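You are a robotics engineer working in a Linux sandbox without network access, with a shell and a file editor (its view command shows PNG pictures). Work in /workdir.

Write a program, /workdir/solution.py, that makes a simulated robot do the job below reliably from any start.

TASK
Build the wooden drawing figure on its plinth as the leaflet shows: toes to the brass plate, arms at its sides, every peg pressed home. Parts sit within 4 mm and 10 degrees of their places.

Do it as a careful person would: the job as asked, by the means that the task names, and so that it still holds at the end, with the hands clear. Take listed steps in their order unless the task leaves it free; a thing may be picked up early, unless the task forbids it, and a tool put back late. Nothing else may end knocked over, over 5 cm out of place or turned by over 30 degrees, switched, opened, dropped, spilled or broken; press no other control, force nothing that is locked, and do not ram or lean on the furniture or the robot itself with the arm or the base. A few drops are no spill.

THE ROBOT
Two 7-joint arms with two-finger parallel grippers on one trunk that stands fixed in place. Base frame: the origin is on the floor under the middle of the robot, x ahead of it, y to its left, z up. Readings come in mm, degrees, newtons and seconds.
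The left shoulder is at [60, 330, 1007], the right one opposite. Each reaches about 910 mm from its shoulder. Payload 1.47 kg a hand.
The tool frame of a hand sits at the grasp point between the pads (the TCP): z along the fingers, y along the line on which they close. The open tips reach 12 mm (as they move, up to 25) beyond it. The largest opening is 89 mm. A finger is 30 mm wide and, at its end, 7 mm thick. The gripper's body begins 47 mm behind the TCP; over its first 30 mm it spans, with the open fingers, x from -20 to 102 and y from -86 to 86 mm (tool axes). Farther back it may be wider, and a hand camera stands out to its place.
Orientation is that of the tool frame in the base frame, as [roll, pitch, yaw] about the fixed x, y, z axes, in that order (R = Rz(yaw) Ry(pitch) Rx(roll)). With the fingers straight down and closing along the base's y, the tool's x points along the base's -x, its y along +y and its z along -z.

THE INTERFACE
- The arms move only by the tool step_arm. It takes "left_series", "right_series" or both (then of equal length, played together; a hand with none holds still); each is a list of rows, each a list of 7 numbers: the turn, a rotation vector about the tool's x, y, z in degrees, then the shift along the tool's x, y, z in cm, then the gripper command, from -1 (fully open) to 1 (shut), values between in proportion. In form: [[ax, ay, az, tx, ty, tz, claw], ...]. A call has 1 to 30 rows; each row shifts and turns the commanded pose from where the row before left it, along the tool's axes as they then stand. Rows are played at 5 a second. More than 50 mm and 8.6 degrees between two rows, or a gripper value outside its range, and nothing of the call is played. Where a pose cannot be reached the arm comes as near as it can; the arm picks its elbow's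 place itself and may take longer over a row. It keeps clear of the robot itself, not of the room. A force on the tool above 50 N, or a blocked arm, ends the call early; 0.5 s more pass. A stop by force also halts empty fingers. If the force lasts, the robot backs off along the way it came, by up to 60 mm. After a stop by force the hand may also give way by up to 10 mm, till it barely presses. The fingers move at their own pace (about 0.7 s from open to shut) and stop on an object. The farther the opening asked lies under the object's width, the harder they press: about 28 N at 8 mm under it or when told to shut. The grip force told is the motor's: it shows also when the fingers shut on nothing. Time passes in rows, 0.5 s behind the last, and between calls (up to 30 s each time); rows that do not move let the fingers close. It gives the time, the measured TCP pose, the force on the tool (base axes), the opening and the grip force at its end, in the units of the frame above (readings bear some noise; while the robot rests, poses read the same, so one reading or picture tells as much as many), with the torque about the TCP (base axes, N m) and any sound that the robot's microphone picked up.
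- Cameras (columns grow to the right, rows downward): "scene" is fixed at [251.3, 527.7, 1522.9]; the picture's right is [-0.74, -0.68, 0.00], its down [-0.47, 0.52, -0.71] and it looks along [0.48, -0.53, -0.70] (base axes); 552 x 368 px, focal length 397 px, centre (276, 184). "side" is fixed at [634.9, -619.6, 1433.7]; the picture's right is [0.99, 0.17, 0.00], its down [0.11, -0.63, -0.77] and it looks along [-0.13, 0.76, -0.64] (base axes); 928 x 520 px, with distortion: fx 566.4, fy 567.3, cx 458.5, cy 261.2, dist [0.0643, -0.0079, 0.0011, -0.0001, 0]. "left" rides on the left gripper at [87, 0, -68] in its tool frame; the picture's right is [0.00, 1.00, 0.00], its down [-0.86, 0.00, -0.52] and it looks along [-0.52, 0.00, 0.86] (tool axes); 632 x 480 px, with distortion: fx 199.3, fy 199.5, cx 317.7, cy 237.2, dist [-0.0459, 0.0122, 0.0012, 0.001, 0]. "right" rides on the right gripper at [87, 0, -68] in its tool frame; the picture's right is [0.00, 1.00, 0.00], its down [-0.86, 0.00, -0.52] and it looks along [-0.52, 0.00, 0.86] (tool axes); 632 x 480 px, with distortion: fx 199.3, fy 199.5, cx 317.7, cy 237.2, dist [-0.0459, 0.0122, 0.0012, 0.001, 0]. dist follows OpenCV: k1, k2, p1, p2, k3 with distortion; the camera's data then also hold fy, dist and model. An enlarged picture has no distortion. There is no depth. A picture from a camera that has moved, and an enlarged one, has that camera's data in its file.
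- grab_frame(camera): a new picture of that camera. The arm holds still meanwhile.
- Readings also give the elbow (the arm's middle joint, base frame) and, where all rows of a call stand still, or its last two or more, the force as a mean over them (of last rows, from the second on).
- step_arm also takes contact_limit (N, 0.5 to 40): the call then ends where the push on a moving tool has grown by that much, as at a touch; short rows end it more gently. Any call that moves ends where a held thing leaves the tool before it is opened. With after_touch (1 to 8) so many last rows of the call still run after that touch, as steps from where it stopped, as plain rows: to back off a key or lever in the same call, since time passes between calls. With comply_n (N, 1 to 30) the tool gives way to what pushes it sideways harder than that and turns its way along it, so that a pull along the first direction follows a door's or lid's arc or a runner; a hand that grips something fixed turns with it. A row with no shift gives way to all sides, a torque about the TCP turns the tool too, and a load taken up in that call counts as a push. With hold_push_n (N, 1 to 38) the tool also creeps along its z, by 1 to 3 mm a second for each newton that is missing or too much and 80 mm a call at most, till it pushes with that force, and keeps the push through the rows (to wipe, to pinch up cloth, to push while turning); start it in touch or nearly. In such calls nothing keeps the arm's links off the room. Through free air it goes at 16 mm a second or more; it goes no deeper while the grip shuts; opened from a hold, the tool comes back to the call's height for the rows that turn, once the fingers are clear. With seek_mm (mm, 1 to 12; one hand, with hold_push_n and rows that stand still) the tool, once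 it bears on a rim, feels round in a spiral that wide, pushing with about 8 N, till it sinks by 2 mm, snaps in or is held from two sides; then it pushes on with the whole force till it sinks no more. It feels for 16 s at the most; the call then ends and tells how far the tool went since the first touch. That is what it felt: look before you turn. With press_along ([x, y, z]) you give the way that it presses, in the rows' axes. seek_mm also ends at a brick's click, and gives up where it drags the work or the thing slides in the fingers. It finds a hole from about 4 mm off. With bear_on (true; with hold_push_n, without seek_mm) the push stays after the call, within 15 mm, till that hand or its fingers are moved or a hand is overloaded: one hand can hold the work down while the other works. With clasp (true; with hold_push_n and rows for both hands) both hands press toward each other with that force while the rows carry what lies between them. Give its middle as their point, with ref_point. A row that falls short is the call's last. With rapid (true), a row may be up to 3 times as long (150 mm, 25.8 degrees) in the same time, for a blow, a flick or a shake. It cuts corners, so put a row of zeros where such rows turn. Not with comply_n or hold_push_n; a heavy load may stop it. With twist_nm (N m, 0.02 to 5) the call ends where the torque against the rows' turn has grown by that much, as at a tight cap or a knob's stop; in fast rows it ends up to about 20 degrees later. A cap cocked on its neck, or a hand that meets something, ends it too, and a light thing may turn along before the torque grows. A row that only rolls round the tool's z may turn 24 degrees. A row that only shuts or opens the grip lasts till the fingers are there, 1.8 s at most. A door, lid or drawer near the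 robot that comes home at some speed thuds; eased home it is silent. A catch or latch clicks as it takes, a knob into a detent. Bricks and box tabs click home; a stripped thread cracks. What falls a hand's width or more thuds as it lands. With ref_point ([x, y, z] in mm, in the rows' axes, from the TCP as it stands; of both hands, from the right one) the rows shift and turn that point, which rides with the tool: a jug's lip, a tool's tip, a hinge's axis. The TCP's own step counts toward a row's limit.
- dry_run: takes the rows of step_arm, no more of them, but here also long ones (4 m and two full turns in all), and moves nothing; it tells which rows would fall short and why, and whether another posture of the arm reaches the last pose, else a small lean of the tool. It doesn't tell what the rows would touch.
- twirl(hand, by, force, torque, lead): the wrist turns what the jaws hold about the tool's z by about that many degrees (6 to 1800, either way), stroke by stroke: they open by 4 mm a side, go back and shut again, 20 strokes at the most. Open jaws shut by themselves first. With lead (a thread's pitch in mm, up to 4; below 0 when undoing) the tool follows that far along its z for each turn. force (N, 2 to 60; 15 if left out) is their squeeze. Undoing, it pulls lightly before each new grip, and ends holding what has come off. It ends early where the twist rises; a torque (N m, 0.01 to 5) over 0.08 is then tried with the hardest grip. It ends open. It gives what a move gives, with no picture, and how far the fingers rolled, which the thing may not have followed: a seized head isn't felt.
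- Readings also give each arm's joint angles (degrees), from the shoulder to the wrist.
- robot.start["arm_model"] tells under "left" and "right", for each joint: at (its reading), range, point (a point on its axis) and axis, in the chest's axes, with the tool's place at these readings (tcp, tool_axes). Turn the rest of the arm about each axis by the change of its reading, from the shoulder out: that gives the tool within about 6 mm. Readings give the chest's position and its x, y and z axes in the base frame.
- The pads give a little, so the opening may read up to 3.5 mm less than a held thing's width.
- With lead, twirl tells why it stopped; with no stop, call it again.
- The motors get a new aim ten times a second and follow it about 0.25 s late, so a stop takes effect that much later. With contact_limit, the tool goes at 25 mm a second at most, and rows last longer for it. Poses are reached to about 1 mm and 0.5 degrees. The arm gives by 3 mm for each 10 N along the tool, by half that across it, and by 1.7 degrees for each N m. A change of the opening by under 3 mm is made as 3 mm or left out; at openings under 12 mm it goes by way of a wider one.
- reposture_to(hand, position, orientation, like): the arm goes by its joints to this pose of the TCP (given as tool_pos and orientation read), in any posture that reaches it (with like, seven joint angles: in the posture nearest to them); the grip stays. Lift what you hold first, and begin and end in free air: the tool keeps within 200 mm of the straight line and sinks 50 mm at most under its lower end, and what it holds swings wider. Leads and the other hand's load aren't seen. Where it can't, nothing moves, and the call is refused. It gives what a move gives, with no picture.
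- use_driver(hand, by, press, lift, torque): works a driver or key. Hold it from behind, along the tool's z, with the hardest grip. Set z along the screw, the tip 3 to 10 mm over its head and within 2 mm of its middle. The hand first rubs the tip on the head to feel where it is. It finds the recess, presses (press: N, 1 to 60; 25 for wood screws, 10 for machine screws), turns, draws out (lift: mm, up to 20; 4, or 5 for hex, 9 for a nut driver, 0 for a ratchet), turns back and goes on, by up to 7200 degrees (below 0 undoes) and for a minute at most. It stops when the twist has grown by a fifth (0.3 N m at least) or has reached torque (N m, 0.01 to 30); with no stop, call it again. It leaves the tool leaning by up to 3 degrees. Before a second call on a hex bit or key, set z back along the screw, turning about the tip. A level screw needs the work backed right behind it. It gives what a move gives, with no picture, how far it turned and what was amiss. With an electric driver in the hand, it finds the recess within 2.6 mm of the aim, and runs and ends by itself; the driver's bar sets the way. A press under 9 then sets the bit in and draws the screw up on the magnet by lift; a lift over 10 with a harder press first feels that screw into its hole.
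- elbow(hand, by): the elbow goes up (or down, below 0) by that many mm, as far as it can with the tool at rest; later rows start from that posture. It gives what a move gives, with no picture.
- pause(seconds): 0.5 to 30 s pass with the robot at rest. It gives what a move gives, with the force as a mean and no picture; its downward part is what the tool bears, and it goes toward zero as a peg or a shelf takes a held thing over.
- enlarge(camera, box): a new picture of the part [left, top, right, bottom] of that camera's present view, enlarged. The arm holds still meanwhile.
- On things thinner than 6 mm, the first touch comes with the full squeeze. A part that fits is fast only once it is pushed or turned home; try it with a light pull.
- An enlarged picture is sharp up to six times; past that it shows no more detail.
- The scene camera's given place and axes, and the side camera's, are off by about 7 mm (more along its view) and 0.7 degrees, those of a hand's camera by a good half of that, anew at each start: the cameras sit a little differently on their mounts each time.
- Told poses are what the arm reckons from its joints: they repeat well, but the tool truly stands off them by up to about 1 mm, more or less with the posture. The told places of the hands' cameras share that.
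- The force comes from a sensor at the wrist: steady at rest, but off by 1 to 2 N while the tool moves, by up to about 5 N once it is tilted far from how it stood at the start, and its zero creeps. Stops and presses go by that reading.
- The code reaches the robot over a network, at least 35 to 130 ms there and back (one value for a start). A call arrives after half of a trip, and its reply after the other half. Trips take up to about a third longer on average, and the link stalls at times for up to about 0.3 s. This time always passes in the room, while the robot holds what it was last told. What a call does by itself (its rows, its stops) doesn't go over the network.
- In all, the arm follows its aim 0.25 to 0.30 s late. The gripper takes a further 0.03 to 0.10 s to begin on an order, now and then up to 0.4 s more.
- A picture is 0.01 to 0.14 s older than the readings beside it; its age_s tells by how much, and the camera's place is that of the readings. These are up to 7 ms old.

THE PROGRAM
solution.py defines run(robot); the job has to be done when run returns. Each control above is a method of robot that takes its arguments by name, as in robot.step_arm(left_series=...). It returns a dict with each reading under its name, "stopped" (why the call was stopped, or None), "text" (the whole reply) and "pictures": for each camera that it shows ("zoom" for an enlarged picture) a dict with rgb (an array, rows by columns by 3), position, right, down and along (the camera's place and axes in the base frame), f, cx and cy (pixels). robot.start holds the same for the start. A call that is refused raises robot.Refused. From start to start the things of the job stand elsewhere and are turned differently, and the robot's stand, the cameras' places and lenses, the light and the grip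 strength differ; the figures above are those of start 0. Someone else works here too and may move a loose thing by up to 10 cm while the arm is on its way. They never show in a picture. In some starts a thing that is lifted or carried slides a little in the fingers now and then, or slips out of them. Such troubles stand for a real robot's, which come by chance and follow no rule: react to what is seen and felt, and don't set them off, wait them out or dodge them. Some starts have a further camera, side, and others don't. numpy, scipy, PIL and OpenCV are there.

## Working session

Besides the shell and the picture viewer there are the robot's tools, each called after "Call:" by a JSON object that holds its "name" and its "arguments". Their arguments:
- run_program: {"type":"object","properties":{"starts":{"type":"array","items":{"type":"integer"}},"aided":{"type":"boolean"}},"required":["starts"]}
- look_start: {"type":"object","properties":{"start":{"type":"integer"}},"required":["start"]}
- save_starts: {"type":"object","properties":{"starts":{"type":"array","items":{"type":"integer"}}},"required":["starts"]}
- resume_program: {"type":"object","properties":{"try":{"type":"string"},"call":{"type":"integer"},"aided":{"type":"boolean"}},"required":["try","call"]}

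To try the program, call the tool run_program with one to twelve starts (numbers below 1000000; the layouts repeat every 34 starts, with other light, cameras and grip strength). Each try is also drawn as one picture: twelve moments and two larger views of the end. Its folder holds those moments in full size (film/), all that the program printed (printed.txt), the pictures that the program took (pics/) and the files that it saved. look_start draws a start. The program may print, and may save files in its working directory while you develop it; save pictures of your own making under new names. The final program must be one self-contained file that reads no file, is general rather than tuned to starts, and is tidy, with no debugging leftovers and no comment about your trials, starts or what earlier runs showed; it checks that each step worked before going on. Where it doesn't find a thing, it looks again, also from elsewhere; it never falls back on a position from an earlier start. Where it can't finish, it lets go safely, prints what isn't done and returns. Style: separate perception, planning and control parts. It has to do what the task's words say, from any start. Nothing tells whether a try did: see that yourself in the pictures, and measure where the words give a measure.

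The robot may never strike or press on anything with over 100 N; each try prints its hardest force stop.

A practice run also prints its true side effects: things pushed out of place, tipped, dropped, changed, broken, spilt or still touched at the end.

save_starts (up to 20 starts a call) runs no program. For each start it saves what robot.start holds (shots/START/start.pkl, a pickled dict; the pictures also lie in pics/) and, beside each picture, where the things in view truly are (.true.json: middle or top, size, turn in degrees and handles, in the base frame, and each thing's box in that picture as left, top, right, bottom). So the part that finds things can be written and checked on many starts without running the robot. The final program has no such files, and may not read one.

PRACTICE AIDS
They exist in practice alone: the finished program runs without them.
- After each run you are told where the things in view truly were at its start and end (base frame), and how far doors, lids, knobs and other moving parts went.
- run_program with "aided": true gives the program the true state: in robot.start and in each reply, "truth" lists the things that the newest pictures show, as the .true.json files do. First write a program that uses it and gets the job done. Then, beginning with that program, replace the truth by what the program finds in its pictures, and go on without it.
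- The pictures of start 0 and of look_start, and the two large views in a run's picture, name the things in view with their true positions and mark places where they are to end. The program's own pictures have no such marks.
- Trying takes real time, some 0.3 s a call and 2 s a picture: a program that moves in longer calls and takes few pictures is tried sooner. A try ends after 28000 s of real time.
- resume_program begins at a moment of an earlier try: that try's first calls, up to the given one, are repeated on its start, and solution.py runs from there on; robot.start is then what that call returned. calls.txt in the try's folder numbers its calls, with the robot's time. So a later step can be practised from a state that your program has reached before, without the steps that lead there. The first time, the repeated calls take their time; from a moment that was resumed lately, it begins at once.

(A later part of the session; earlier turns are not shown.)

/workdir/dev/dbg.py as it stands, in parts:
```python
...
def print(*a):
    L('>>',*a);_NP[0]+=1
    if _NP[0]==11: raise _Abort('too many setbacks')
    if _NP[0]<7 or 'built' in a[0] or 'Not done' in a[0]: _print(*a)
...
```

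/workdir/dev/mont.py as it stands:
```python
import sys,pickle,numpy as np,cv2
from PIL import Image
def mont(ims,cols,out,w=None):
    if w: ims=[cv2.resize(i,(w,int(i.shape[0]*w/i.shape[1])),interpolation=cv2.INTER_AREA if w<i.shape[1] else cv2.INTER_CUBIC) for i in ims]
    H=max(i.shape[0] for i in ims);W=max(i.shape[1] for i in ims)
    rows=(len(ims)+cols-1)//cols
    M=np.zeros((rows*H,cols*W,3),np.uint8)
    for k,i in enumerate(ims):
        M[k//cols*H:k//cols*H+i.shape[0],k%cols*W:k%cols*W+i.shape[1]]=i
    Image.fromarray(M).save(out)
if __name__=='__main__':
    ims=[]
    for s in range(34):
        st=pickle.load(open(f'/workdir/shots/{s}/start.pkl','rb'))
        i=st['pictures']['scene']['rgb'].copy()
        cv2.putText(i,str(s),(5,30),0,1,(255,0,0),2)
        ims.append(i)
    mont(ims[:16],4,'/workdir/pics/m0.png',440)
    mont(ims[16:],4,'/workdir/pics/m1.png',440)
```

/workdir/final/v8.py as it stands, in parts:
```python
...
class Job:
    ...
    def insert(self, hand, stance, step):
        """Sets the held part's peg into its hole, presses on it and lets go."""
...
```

```bash
cd /workdir && python3 - <<'E'
import sys;sys.path.insert(0,'dev')
from mont import mont
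import cv2,numpy as np
from PIL import Image
ims=[]
for n in (1037,1055,1063,1138,1149,1157):
    i=np.array(Image.open(f'runs/094_start7028/pics/{n}_zoom.png').convert('RGB'));cv2.putText(i,str(n),(5,40),0,1.3,(255,0,0),3);ims.append(i)
mont(ims,3,'pics/n7028.png',450)
E
cat src/80_hand.py src/85_rig.py
```

```text
# ======================================================================================================================
# CONTROL
# ======================================================================================================================

class Setback(Exception):
    """A step did not go as planned; the job looks again and tries anew."""


class Refusal(Setback):
    """The robot refused a call, and nothing moved."""


class Link:
    """The calls to the robot, with the newest readings and a count of the snaps heard."""

    def __init__(self, robot):
        self.robot = robot
        self.readings = dict(robot.start)
        self.snaps = 0

    def call(self, name, **arguments):
        try:
            reply = getattr(self.robot, name)(**arguments)
        except self.robot.Refused as refused:
            raise Refusal(f"{name} was refused: {refused}") from refused
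        self.readings.update(reply)
        self.snaps += sum(line.count("snap") for line in reply["text"].splitlines() if line.startswith("heard"))
        return reply


class Hand:
    """One arm with its gripper. Rows are relative, so the pose last commanded is kept here."""

    STAGE = np.array([20, 18, 22, 20, 28, 20, 35])  # the most that each joint turns in one call
    STRIDE = 40  # the most that a part is carried in one call

    def __init__(self, link, side):
        self.link, self.side, self.linkage = link, side, LINKAGES[side]
        self.aim = self.tool
        self.claw = 1 - 2 * min(self.opening / FULL_OPENING, 1)
        self.shape = None  # of the part in the fingers
        self.hold = None  # how it is held

    def _reading(self, name):
        return np.array(self.link.readings[f"{self.side}_{name}"], float)

    @property
    def tool(self):
        roll, pitch, yaw = self._reading("orientation")
        return pose(turn(Z, yaw) @ turn(Y, pitch) @ turn(X, roll), self._reading("tool_pos"))

    @property
    def eye(self):
        return place(self.tool, EYE)

    @property
    def joints(self):
        return self._reading("joint angles")

    @property
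    def opening(self):
        return float(self._reading("opening"))

    @property
    def force(self):
        return self._reading("ft_force")

    @property
    def part(self):
        """The part in the fingers, where it is now."""
        return Thing(self.shape, self.tool @ inverse(self.hold.tool))

    def holds(self, width):
        return width - 5 < self.opening < width + 2.5

    def _play(self, rows, **options):
        """Plays rows, and tells whether all of them were played in full."""
        for first in range(0, len(rows), 30):
            series = [[float(value) for value in (*row, self.claw)] for row in rows[first:first + 30]]
            reply = self.link.call("step_arm", **{f"{self.side}_series": series}, **options)
            if reply["stopped"] or "out of reach" in reply["text"]:
                return False
        return True

    def rest(self, rows=1):
        self._play([np.zeros(6)] * rows)

    def grip(self, opening):
        self.claw = float(np.clip(1 - 2 * opening / FULL_OPENING, -1, 1))
        self.rest()

    def _rows(self, target, step):
        start = self.aim
        spin, shift = to_rotvec(start[:3, :3].T @ target[:3, :3]), target[:3, 3] - start[:3, 3]
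        count = int(max(np.linalg.norm(shift) / step, np.degrees(np.linalg.norm(spin)) / 4)) + 1
        return [np.r_[np.degrees(spin), (start[:3, :3] @ from_rotvec(spin * n / count)).T @ shift / 10] / count
                for n in range(count)] + [np.zeros(6)]

    def glide(self, target, step=25.0, **options):
        """Moves the aim on a straight line, by at most so many mm a row. Gives the reason if the arm was stopped.

        Where a row falls short, the move is taken up again from where the tool stands."""
        for _ in range(3):
            if self._play(self._rows(target, step), **options):
                self.aim = target
                return None
            stopped = self.link.readings["stopped"]
            self.rest(2)
            self.aim = self.tool
            if stopped:
                return stopped
        if apart(self.tool, target)[0] > 6:
            raise Setback(f"the {self.side} hand can't reach so far")
        return None

    def move(self, target, step=25.0, **options):
        """Goes straight to a pose through free air, and checks that it got there."""
        stopped = self.glide(target, step, **options)
        distance, angle = apart(self.tool, target)
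        if stopped or distance > 6 or angle > 2.5:
            self.aim = self.tool
            raise Setback(f"the {self.side} hand was held up: {stopped or 'out of reach'}")

    def creep(self, target, limit=4.0, step=4.0):
        """Goes slowly toward a pose, allowing for the way the arm stands off its aim, and stops at a touch."""
        way = target[:3, 3] - self.tool[:3, 3]
        for goal in [shifted(target, -30 * unit(way))] * bool(np.linalg.norm(way) > 60) + [target]:
            offset = np.clip(self.aim[:3, 3] - self.tool[:3, 3], -3, 3)
            stopped = self.glide(shifted(goal, offset), step, contact_limit=limit)
            if stopped:
                return stopped
        return None

    def press(self, at, unloaded, limit, deepest):
        """Pushes straight down on a point, harder and harder till a snap is heard. Gives the force that it came to.

        The arm gives under the load, so its aim is set ahead by that much and the tool stays over the point."""
        path, snaps, lever = self.tool, self.link.snaps, at - self.tool[:3, 3]
        for _ in range(24):
            force = self.force - unloaded
            if self.link.snaps > snaps or force[2] > limit or self.tool[2, 3] < deepest:
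                break
            touching = force[2] > 1.2
            path[:3, 3] = np.r_[path[:2, 3] + 0.15 * force[:2] * touching, self.tool[2, 3] - 1.6 * (not touching)]
            shift, spin = self.linkage.give(self.joints, (force[2] + 3) * touching * Z, self.tool[:3, 3] + lever)
            if self.glide(pose(from_rotvec(-spin) @ path[:3, :3], path[:3, 3] - shift)):
                break
        path[2, 3] = self.tool[2, 3]
        self.glide(path, 4)
        return force[2]

    def swing(self, joints):
        """Goes to a posture on a straight line in joint space, and tells whether the arm kept to that line.

        The stages are short, so that the robot has no cause to choose another way; with a part, so that it goes gently."""
        start = self.joints
        strides = 0 if self.shape is None else apart(self.tool, self.linkage.tool(joints))[0] / self.STRIDE
        count = int(max(np.abs((joints - start) / self.STAGE).max(), strides)) + 1
        for stage in np.linspace(start, joints, count + 1)[1:]:
            try:
                self._reposture(stage)
            except Refusal:
                self.move(self.linkage.tool(stage))
            if np.linalg.norm(self.linkage.balls(self.joints) - self.linkage.balls(stage), axis=1).max() > 30:
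                return False
        return True

    def _reposture(self, joints):
        target = self.linkage.tool(joints)
        r = target[:3, :3]
        pitch = np.arctan2(-r[2, 0], np.hypot(r[0, 0], r[1, 0]))
        angles = np.degrees([np.arctan2(r[2, 1], r[2, 2]), pitch, np.arctan2(r[1, 0], r[0, 0])])
        stopped = self.link.call("reposture_to", hand=self.side, position=target[:3, 3].tolist(),
                                 orientation=angles.tolist(), like=joints.tolist())["stopped"]
        self.aim = target
        if stopped or apart(self.tool, target)[0] > 7:
            self.rest(2)
            self.aim = self.tool
            raise Setback(f"the {self.side} arm was held up: {stopped or 'it fell short'}")


class Rig:
    """Both arms with their cameras: travels through free air and takes pictures."""

    # For the left camera, and mirrored for the right one: the eye, what it looks at, and which way is up.
    TOUR = np.array([((400, 70, 1060), (630, 200, 750), Z), ((670, 60, 1085), (620, 70, 750), -Y),
                     ((640, 320, 1085), (615, 260, 750), X), ((430, 420, 1060), (620, 170, 750), Z)])
    MIRRORS = {"left": np.array([1, 1, 1]), "right": np.array([1, -1, 1])}

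    def __init__(self, robot):
        self.link = Link(robot)
        self.hands = {side: Hand(self.link, side) for side in SIDES}
        self.mounts = {side: Mount() for side in SIDES}
        self.lenses = {side: {key: robot.start["pictures"][side][key] for key in ("f", "cx", "cy")} for side in SIDES}
        self.relief = Relief(UNSEEN)
        self.front = None  # the x from which on there is surely table
        self.random = np.random.default_rng(0)

    def space(self, side, alone=False):
        hand, partner = self.hands[side], self.hands[other(side)]
        load = place(inverse(hand.hold.tool), hand.shape.skin[::12]) if hand.shape else None
        return Space(side, self.relief, None if alone else partner.joints, hand.opening, load)

    def withdraw(self, side):
        """Lifts a hand into free air: straight up, or as steeply as the arm's reach allows."""
        hand = self.hands[side]
        for _ in range(3):
            rise = self.space(side).rise_needed(hand.aim)
            if rise < 1:
                break
            inward = unit((hand.linkage.shoulder - hand.aim[:3, 3]) * (1, 1, 0))
            targets = [shifted(hand.aim, rise * (Z + slant * inward)) for slant in (0, 0.2, 0.5, 1, 2)]
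            hand.move(next((target for target in targets if hand.linkage.follow(hand.joints, target) is not None), targets[0]))

    def park(self, side):
        """Takes an arm out of the way. Where the other one bars its path, that one goes first."""
        if not (self._retire(side) or self._retire(other(side)) and self._retire(side)):
            raise Setback(f"the {side} arm found no free way")

    def _retire(self, side):
        parked = pose(DOWN @ turn(Y, 20), self.MIRRORS[side] * (350, 380, 1100))
        if apart(self.hands[side].tool, parked)[0] < 10:
            return True
        self.withdraw(side)
        joints, _ = self.space(side, alone=True).posture(parked)
        return joints is not None and self._go(side, joints)

    def travel(self, side, joints, make_way=True, beyond=()):
        """Goes through free air to a posture. The other arm makes way, also for the postures that are to follow."""
        if joints is None:
            raise Setback(f"the {side} arm has no posture for its next place")
        hand = self.hands[side]
        self.withdraw(side)
        way = np.vstack([np.linspace(hand.joints, joints, 30)[1:], *beyond])
        if make_way and not self.space(side).arm_clear(way).all():
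            self.park(other(side))
        if not self._go(side, joints):
            raise Setback(f"the {side} arm found no free way")

    def _go(self, side, joints):
        """Follows a free way to a posture, and plans anew where the arm strays from it. Tells whether it got there."""
        hand = self.hands[side]
        for _ in range(4):
            space = self.space(side)
            route = space.route(hand.joints, joints, self.random)
            if route is not None and hand.shape is not None:
                route = space.sheltered(hand.joints, route, self.front)
            if route is None or all(hand.swing(posture) for posture in route):
                return route is not None
        return False

    def come_over(self, side, tool, least=0.0):
        """Brings a hand into free air straight over a pose, in a posture from which it can go down to it."""
        hand, space = self.hands[side], self.space(side, alone=True)
        rise = max(space.rise_needed(tool), least)
        joints, _ = space.posture(tool, hand.joints, rise)
        if joints is None:
            joints, _ = space.posture(tool, None, rise)
        below = None if joints is None else hand.linkage.follow(joints, tool)
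        self.travel(side, joints, beyond=[] if below is None else [below])

    def observe(self, side, probes, covers, elevations, other_eyes=()):
        """Takes a camera to where it sees some points well. Tells whether there is such a place."""
        hand, partner, space = self.hands[side], self.hands[other(side)], self.space(side)
        space.gap += 10
        covers = covers + [Thing(Gripper.at(partner.opening), partner.tool)]
        self.withdraw(side)
        for joints in itertools.islice(viewpoints(space, hand.joints, probes, covers, elevations, other_eyes), 6):
            if self._go(side, joints):
                hand.rest()
                return True
        return False

    def sees(self, side, point):
        """Whether a point is near a camera and well within its picture."""
        right, down, along = EYE_AXES @ (place(inverse(self.hands[side].tool), point) - EYE)
        return along < 400 and abs(right) < 0.8 * along and abs(down) < 0.9 * along

    def picture(self, side, centre, span):
        """An enlarged picture that is so many mm high around a point."""
        lens = self.lenses[side]
        right, down, along = EYE_AXES @ (place(inverse(self.hands[side].tool), centre) - EYE)
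        pixel = np.array([lens["cx"], lens["cy"]]) + lens["f"] * np.array([right, down]) / along
        return self._enlarged(side, pixel, 480 * along / (lens["f"] * span))

    def _enlarged(self, side, pixel, zoom):
        size = np.array([632, 480])
        half = size / 2 / np.clip(zoom, 1.2, 6)
        pixel = np.clip(pixel, half, size - half)
        reply = self.link.call("enlarge", camera=side, box=np.r_[pixel - half, pixel + half].tolist())
        grippers = [Thing(Gripper.at(hand.opening), hand.tool) for hand in self.hands.values()]
        return View(reply["pictures"]["zoom"], self.mounts[side], grippers)

    def fingers(self, side):
        """A hand's fingers and a view of them, which shows how the camera sits, though hardly how far off."""
        hand = self.hands[side]
        hand.grip(40)
        view = self._enlarged(side, (self.lenses[side]["cx"], 300), 3)
        plates = Thing(finger_plates(hand.opening), hand.tool)
        return Tie(plates, hand.tool, (0.3, 0.3, 3, 0.1, 0.1, 0.1), axes=turn_onto(Z, 20 * Z - EYE)), view

    def tour(self, side, spread):
        """A camera's views of the table, from places that stray from the usual ones by about a spread."""
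        self.park(other(side))
        views, hand, space = [], self.hands[side], self.space(side)
        for eye, target, up in self.TOUR * self.MIRRORS[side]:
            eye = eye + spread * self.random.uniform(-1, 1, 3)
            for drawn in (0, 0.15, 0.3, 0.45):
                tool = camera_pose(eye + drawn * (space.linkage.shoulder - eye) * (1, 1, 0), target, up)
                tool = camera_pose(place(tool, EYE) + 1.3 * space.rise_needed(tool) * Z, target, up)
                joints = None if space.rise_needed(tool) else space.posture(tool, hand.joints)[0]
                if joints is not None:
                    self.travel(side, joints)
                    hand.rest()
                    views.append(self._enlarged(side, (self.lenses[side]["cx"], 172), 1.9))
                    break
        return views
```

View /workdir/pics/n7028.png

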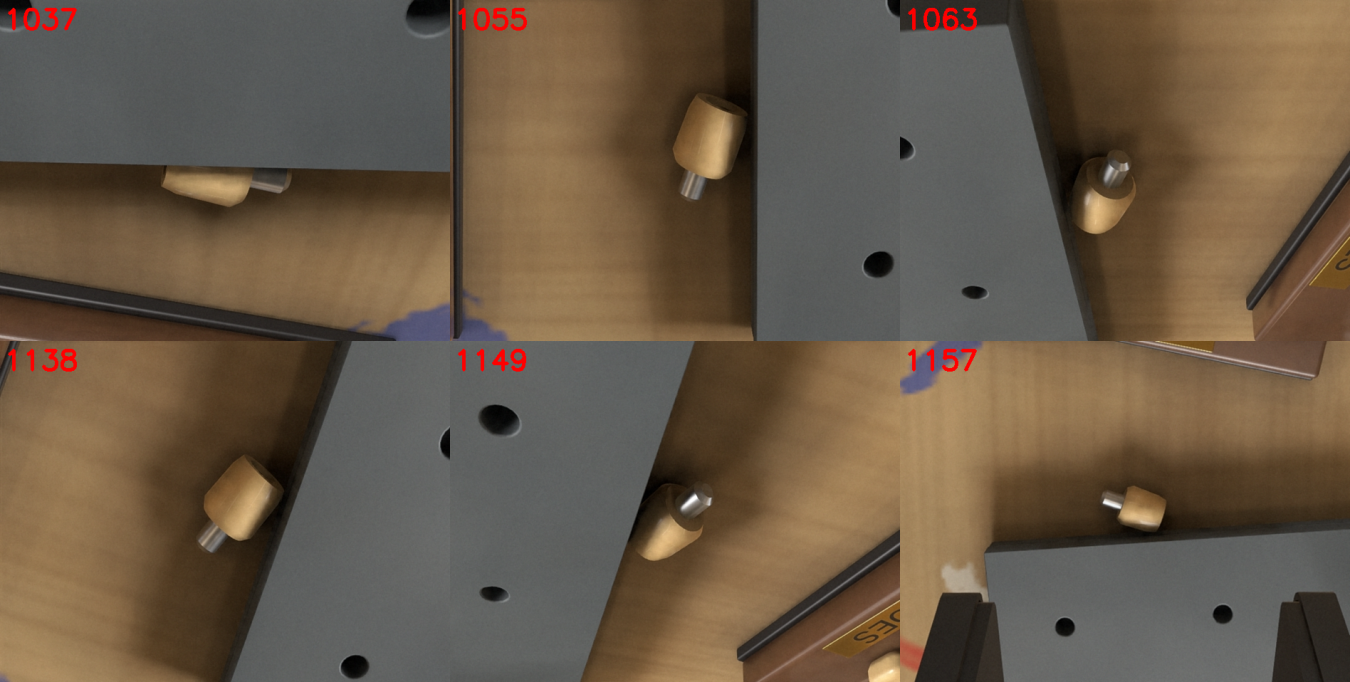

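```bash
cd /workdir && cat > solution.py <<'E'
def run(robot):
    s = robot.start
    for k in ("time", "right_tool_pos", "right_orientation", "right_opening", "right_joint angles", "right_gripper_force", "stopped"):
        print(k, s.get(k))
    print(s.get("text", "")[:900])
    for _ in range(3):
        r = robot.grab_frame(camera="scene")
    robot.grab_frame(camera="right")
E
python3 - <<'E'
import numpy as np
# plinth (x,y,yaw); parts as printed: name,x,y,z,yaw
R={7019:((678,13,1),[('pelvis',678,13,923,1),('arm',708,14,956,0),('arm',649,13,956,180),('foot',663,2,765,1),('shin',694,13,808,0),('thigh',695,13,873,0),('foot',694,2,765,0),('shin',662,13,808,0),('thigh',662,13,873,0),('waist',678,13,950,0),('chest',678,13,991,-179),('neck',678,13,1022,0),('head',678,13,1048,0)]),
7020:((694,46,-2),[('pelvis',694,46,923,-2),('arm',724,44,956,-2),('arm',665,46,956,179),('foot',710,34,765,-2),('shin',711,45,808,0),('thigh',711,45,873,0),('foot',679,35,765,1),('shin',678,46,808,0),('thigh',678,46,873,0),('waist',694,46,950,0),('chest',694,45,991,178),('neck',694,45,1022,0),('head',695,46,1048,0)]),
7021:((638,59,102),[('pelvis',638,59,923,-78),('arm',632,88,956,102),('arm',644,30,956,-77),('foot',652,45,765,98),('shin',641,43,808,0),('thigh',635,75,873,0),('foot',645,76,765,99),('shin',635,75,808,0),('thigh',641,43,873,0),('waist',638,59,950,0),('chest',638,59,991,102),('neck',638,59,1022,0),('head',638,59,1048,0)]),
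7022:((542,-13,-122),[('pelvis',542,-13,923,59),('arm',558,13,956,58),('arm',526,-38,956,-122),('foot',541,6,765,-122),('shin',534,-27,808,0),('thigh',534,-27,873,0),('foot',524,-21,765,-122),('shin',550,1,808,0),('thigh',551,1,873,0),('waist',542,-13,950,0),('chest',542,-13,991,-121),('neck',542,-13,1022,0),('head',542,-13,1048,0)]),
7023:((713,-86,-93),[('pelvis',713,-86,923,87),('arm',714,-56,956,87),('arm',711,-115,956,-93),('foot',703,-70,765,-91),('shin',712,-102,808,0),('thigh',713,-70,873,0),('foot',701,-101,765,-93),('shin',713,-70,808,0),('thigh',711,-102,873,0),('waist',713,-86,950,0),('chest',713,-86,991,87),('neck',713,-86,1022,0),('head',713,-86,1048,0)]),
7024:((663,-69,-100),[('pelvis',663,-70,923,80),('arm',668,-40,956,79),('arm',658,-99,956,-100),('foot',650,-83,765,-100),('shin',666,-54,808,0),('thigh',660,-85,873,0),('foot',655,-52,765,-100),('shin',660,-85,808,0),('thigh',666,-54,873,0),('waist',663,-70,950,0),('chest',663,-70,991,81),('neck',663,-70,1022,0),('head',663,-70,1048,0)]),
7025:((635,66,-174),[('pelvis',635,66,923,7),('arm',665,70,956,8),('arm',605,63,956,-174),('foot',618,75,765,-175),('shin',651,68,808,0),('thigh',619,64,873,0),('foot',650,79,765,-171),('shin',619,64,808,0),('thigh',651,68,873,0),('waist',635,66,950,0),('chest',635,66,991,-173),('neck',635,66,1022,0),('head',635,66,1048,0)]),
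7026:((656,-81,-87),[('pelvis',656,-81,923,93),('arm',655,-51,956,93),('arm',658,-111,956,-88),('foot',646,-97,765,-90),('shin',655,-65,808,0),('thigh',655,-65,873,0),('foot',644,-65,765,-92),('shin',657,-97,808,0),('thigh',657,-97,873,0),('waist',656,-81,950,0),('chest',656,-81,991,-87),('neck',656,-81,1022,0),('head',656,-81,1048,0)]),
7027:((704,-13,-88),[('pelvis',704,-13,923,92),('arm',702,17,956,92),('arm',705,-43,956,-89),('foot',693,-29,765,-92),('shin',704,-29,808,0),('thigh',704,-29,873,0),('foot',692,2,765,-88),('shin',703,3,808,0),('thigh',703,3,873,0),('waist',704,-13,950,0),('chest',704,-13,991,93),('neck',704,-13,1022,0),('head',704,-13,1048,0)])}
N=dict(foot=(16,-11,765),shin=(16,0,808),thigh=(16,0,873),pelvis=(0,0,923),waist=(0,0,950),chest=(0,0,991),neck=(0,0,1022),head=(0,0,1048),arm=(29.5,0,956))
for s,((px,py,a),P) in R.items():
    c,si=np.cos(np.radians(a)),np.sin(np.radians(a));d=[];w=[]
    for n,x,y,z,t in P:
        u,v=c*(x-px)+si*(y-py),-si*(x-px)+c*(y-py);d.append(np.linalg.norm(np.array([abs(u),v,z])-N[n]))
        if n=='foot': w.append(abs((t-a+180)%360-180))
        elif n in('pelvis','chest'): w.append(abs((t-a+90)%180-90))
        elif n=='arm': w.append(abs((t-a-(0 if u>0 else 180)+180)%360-180))
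    print(s,'worst %.1f mm, %d deg'%(max(d),max(w)))
E
```

```text
7019 worst 1.0 mm, 1 deg
7020 worst 1.5 mm, 3 deg
7021 worst 1.0 mm, 4 deg
7022 worst 1.0 mm, 1 deg
7023 worst 1.2 mm, 2 deg
7024 worst 1.0 mm, 1 deg
7025 worst 1.1 mm, 3 deg
7026 worst 0.8 mm, 5 deg
7027 worst 1.1 mm, 4 deg
```

Call:
{"name": "resume_program", "arguments": {"try": "094_start7028", "call": 1112}}

```text
start 7028: the program ran to its end; ended at 1435 s after 4 calls; force stops 0; side effects: none; picture: runs/095_start7028/film.png
truly, at the start (base frame, mm): figure plinth middle [551.0, 86.0, 749.0], turned -11.0 degrees; wooden pelvis middle [568.0, -69.0, 770.0], turned -86.0 degrees; wooden arm middle [635.0, -76.0, 840.0], turned 94.0 degrees; wooden arm middle [638.0, -135.0, 840.0], turned -86.0 degrees; wooden foot middle [518.0, 412.0, 749.0], turned 85.0 degrees; wooden shin middle [565.0, 320.0, 785.0], turned -90.0 degrees; wooden thigh middle [620.0, 320.0, 786.0], turned -90.0 degrees; wooden foot middle [506.0, 240.0, 764.0], turned -90.0 degrees; wooden shin middle [645.0, 381.0, 749.0], turned 69.0 degrees; wooden thigh middle [565.0, 240.0, 786.0], turned -90.0 degrees; waist ball middle [461.0, -100.0, 754.0], turned -37.0 degrees; wooden chest piece middle [620.0, -227.0, 754.0], turned 110.0 degrees; wooden neck middle [533.0, -17.0, 747.0], turned -91.0 degrees; wooden head middle [516.0, -168.0, 771.0], turned -86.0 degrees; trunk board middle [571.0, -109.0, 821.0], turned -86.0 degrees; leg board middle [565.0, 280.0, 748.0], turned -90.0 degrees
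truly, at the end (base frame, mm): figure plinth middle [551.0, 86.0, 749.0], turned -11.0 degrees; wooden pelvis middle [551.0, 86.0, 923.0], turned -11.0 degrees; wooden arm middle [637.0, -82.0, 840.0], turned 94.0 degrees; wooden arm middle [640.0, -141.0, 840.0], turned -88.0 degrees; wooden foot middle [533.0, 79.0, 765.0], turned -12.0 degrees; wooden shin middle [567.0, 83.0, 808.0], turned -131.0 degrees; wooden thigh middle [536.0, 89.0, 873.0], turned -86.0 degrees; wooden foot middle [565.0, 72.0, 765.0], turned -11.0 degrees; wooden shin middle [536.0, 89.0, 808.0], turned -154.0 degrees; wooden thigh middle [567.0, 83.0, 873.0], turned -116.0 degrees; waist ball middle [551.0, 86.0, 950.0], turned 95.0 degrees; wooden chest piece middle [551.0, 86.0, 991.0], turned 169.0 degrees; wooden neck middle [170.0, -88.0, 53.0], turned -15.0 degrees; wooden head middle [519.0, -174.0, 771.0], turned -86.0 degrees; trunk board middle [573.0, -115.0, 821.0], turned -86.0 degrees; leg board middle [565.0, 280.0, 748.0], turned -90.0 degrees
time 1434.2
right_tool_pos [557.4, -165.2, 880.6]
right_orientation [-174.7, 0.6, -11.3]
right_opening 0.0
right_joint angles [8.6, 14.6, 8.5, 114.2, 3.6, 49.4, 25.9]
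right_gripper_force 22.2
stopped stopped (right hand): the held thing left the tool; the commanded pose is now the measured one
time: 1434.2
left_tool_pos: [350.2, 379.9, 1100.2]
left_orientation: [-179.9, -19.8, -0.1]
left_ft_force: [-2.6, -0.8, 0.9]
left_moment: [0.09, -0.3, 0.04]
left_opening: 0.0
left_gripper_force: 18.8
left_joint angles: [-8.7, -52.7, -2.6, 142.1, 1.5, 71.0, -10.9]
left_elbow: [-139.1, 302.0, 1226.0]
right_tool_pos: [557.4, -165.2, 880.6]
right_orientation: [-174.7, 0.6, -11.3]
right_ft_force: [0.7, 0.1, 0.4]
right_moment: [-0.06, 0.09, -0.02]
right_opening: 0.0
right_gripper_force: 22.2
right_joint angles: [8.6, 14.6, 8.5, 114.2, 3.6, 49.4, 25.9]
right_elbow: [181.0, -303.9, 1277.1]
chest position: [0.1, -0.3, 1007.0]
chest axes: [[1.0, -0.0001, 0.0], [0.0001, 1.0, 0.0002], [0.0, -0.0002, 1.0]]
stopped (right hand): the held thing left the tool; the commanded pose is now the measured one
```

```bash
cd /workdir && cp final/v8.py solution.py && cmp solution.py runs/094_start7028/solution.py && echo restored
```

```text
restored
```

```bash
cd /workdir && cmp solution.py final/v8.py && echo "solution.py is v8"; for d in runs/*; do s=${d##*start}; if [ $((s % 34)) -eq 24 ]; then echo "== $d $(wc -l < $d/calls.txt) calls"; cut -c1-150 $d/printed.txt | head -6; grep -h "PLAN neck\|PLAN NECK" $d/log.txt 2>/dev/null | head -4; fi; done
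python3 - <<'E'
from PIL import Image
ims=[Image.open(f'/workdir/runs/094_start{s}/film.png').convert('RGB').crop((0,600,640,1000)).resize((480,300)) for s in range(7019,7028)]
M=Image.new('RGB',(1440,900))
for k,i in enumerate(ims): M.paste(i,(k%3*480,k//3*300))
M.save('/workdir/pics/ends_v8.png')
E
```

```text
solution.py is v8
== runs/040_start92 1215 calls
The figure is built.
1085 PLAN neck lean 93 [533. -17. 747.] right MOVE cost 14.26 w 24.31 open 40.31 tilt 20 cpu 1
1148 PLAN neck lean 100 [ 541. -270.  748.] right MOVE cost 12.01 w 24.07 open 40.07 tilt 0 cpu 6
1194 PLAN neck lean 93 [ 543. -270.  747.] right direct cost 7.22 w 14.80 open 30.80 tilt 3 cpu 3
== runs/044_start1010 1352 calls
neck: the right arm was held up: stopped (right hand): the held thing left the tool; the commanded pose is now the measured one
The figure is built.
== runs/049_start2064 1545 calls
shin: the fingers did not take it as planned
neck: it can't be lined up with its hole
The figure is built.
== runs/057_start3016 1352 calls
shin: the fingers did not take it as planned
thigh: it does not show in the fingers
while recovering: the left arm was held up: stopped (left hand): the held thing left the tool; the commanded pose is now the measured one
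thigh: it slipped out of the fingers
The figure is built.
== runs/094_start7028 2845 calls
neck: the fingers did not take it as planned
neck: the right arm was held up: stopped (right hand): the held thing left the tool; the commanded pose is now the measured one
neck: it was not found
neck: it was not found
neck: it was not found
neck: it was not found
== runs/095_start7028 1116 calls
time 1434.2
right_tool_pos [557.4, -165.2, 880.6]
right_orientation [-174.7, 0.6, -11.3]
right_opening 0.0
right_joint angles [8.6, 14.6, 8.5, 114.2, 3.6, 49.4, 25.9]
right_gripper_force 22.2
```

View /workdir/pics/ends_v8.png

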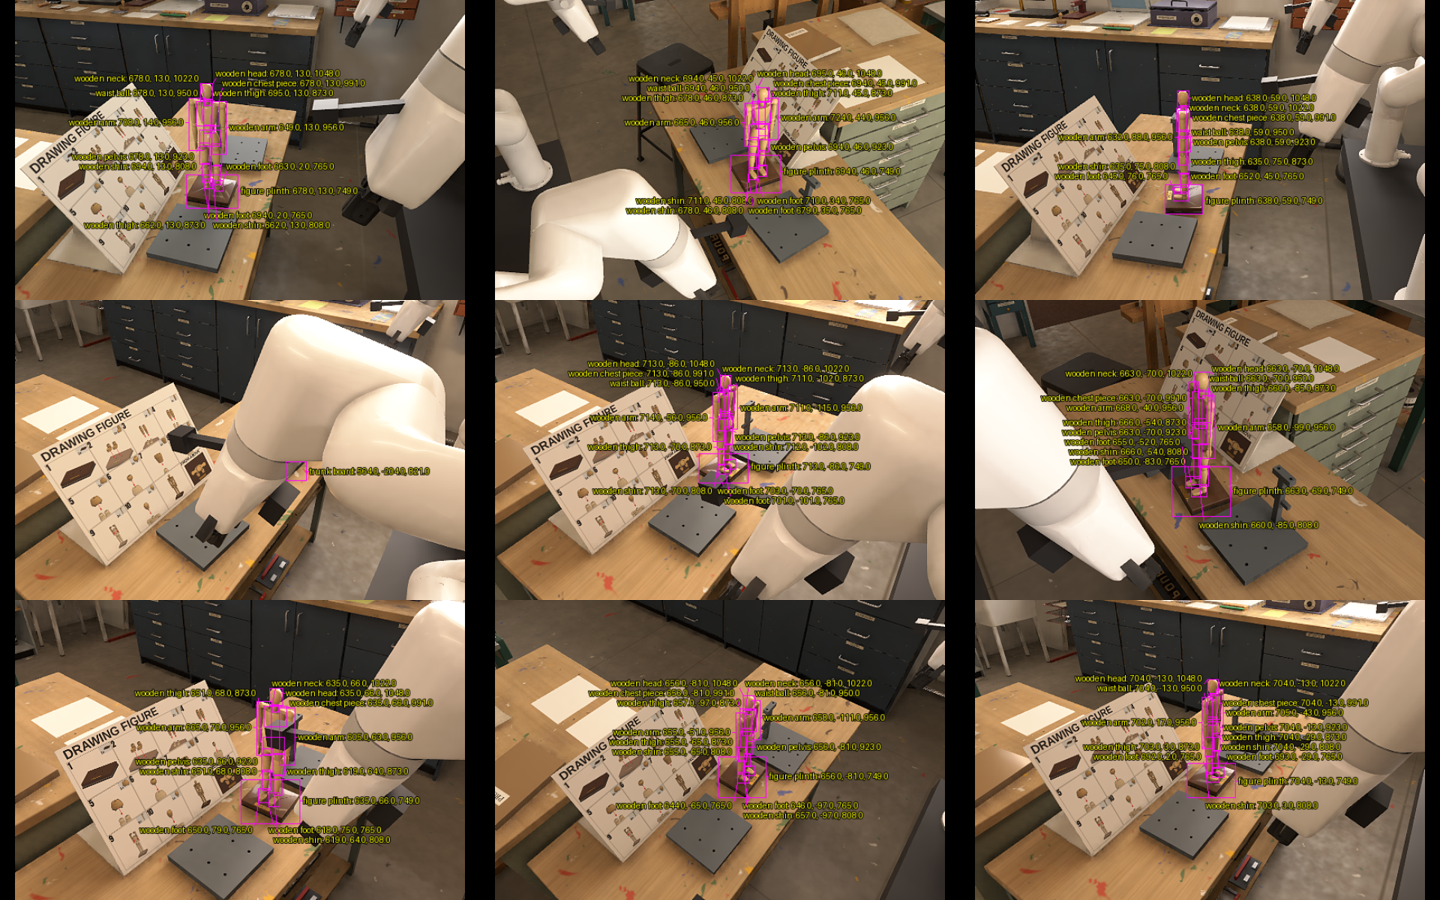

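View /workdir/runs/094_start7022/film.png

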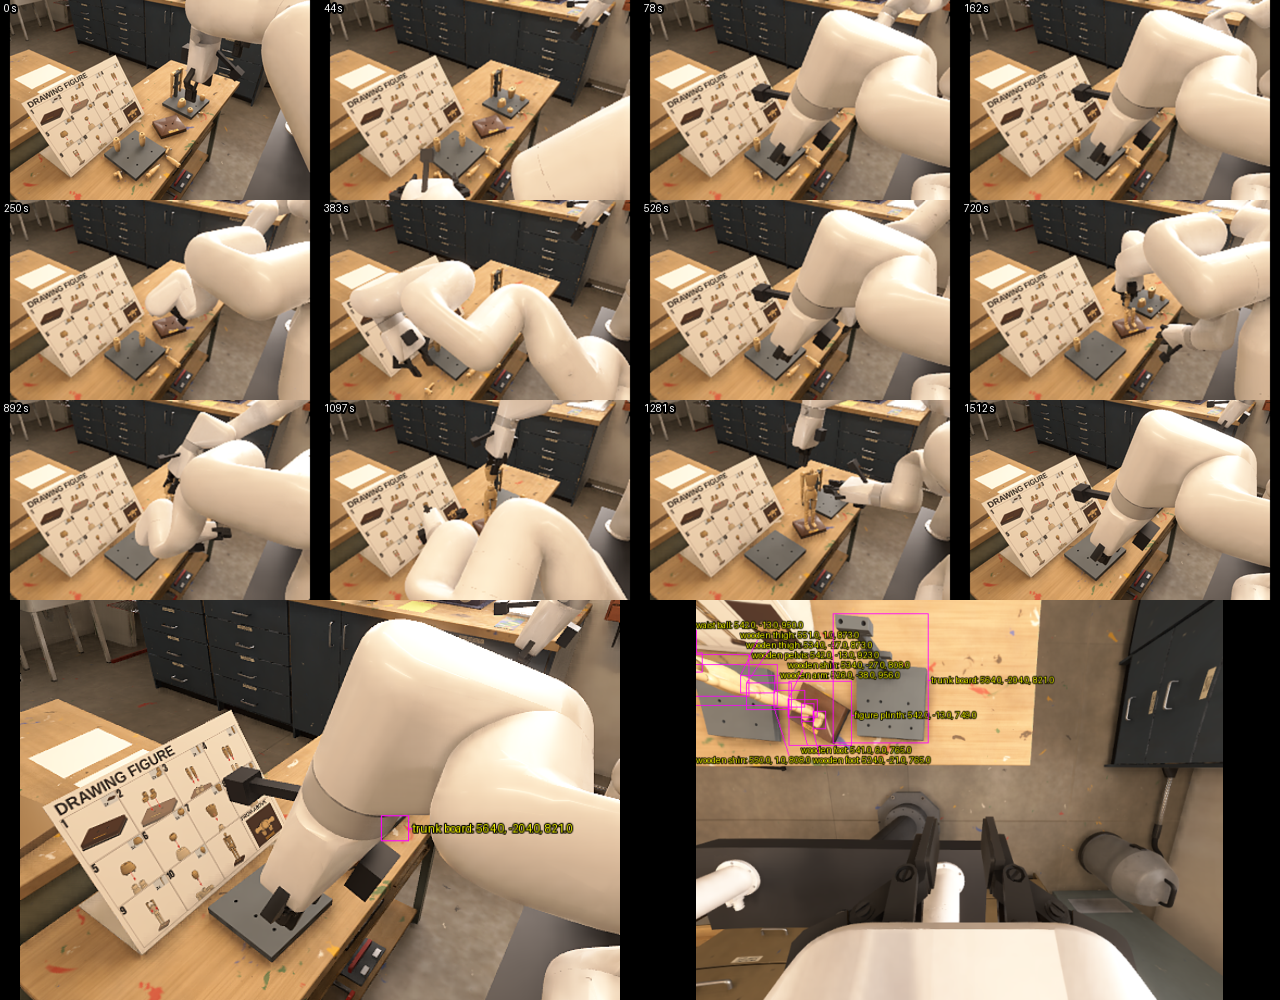

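```bash
cd /workdir && for d in runs/094_start70*; do cmp solution.py $d/solution.py || echo "differs: $d"; done; python3 -c "import ast;ast.parse(open('solution.py').read());print('parses')"; grep -nE "\bopen\(|pickle|truth|/workdir" solution.py; ls runs/094_start7022/pics/*_zoom.png | sort -V | tail -1 | xargs -I{} cp {} pics/last7022.png
```

```text
parses
```

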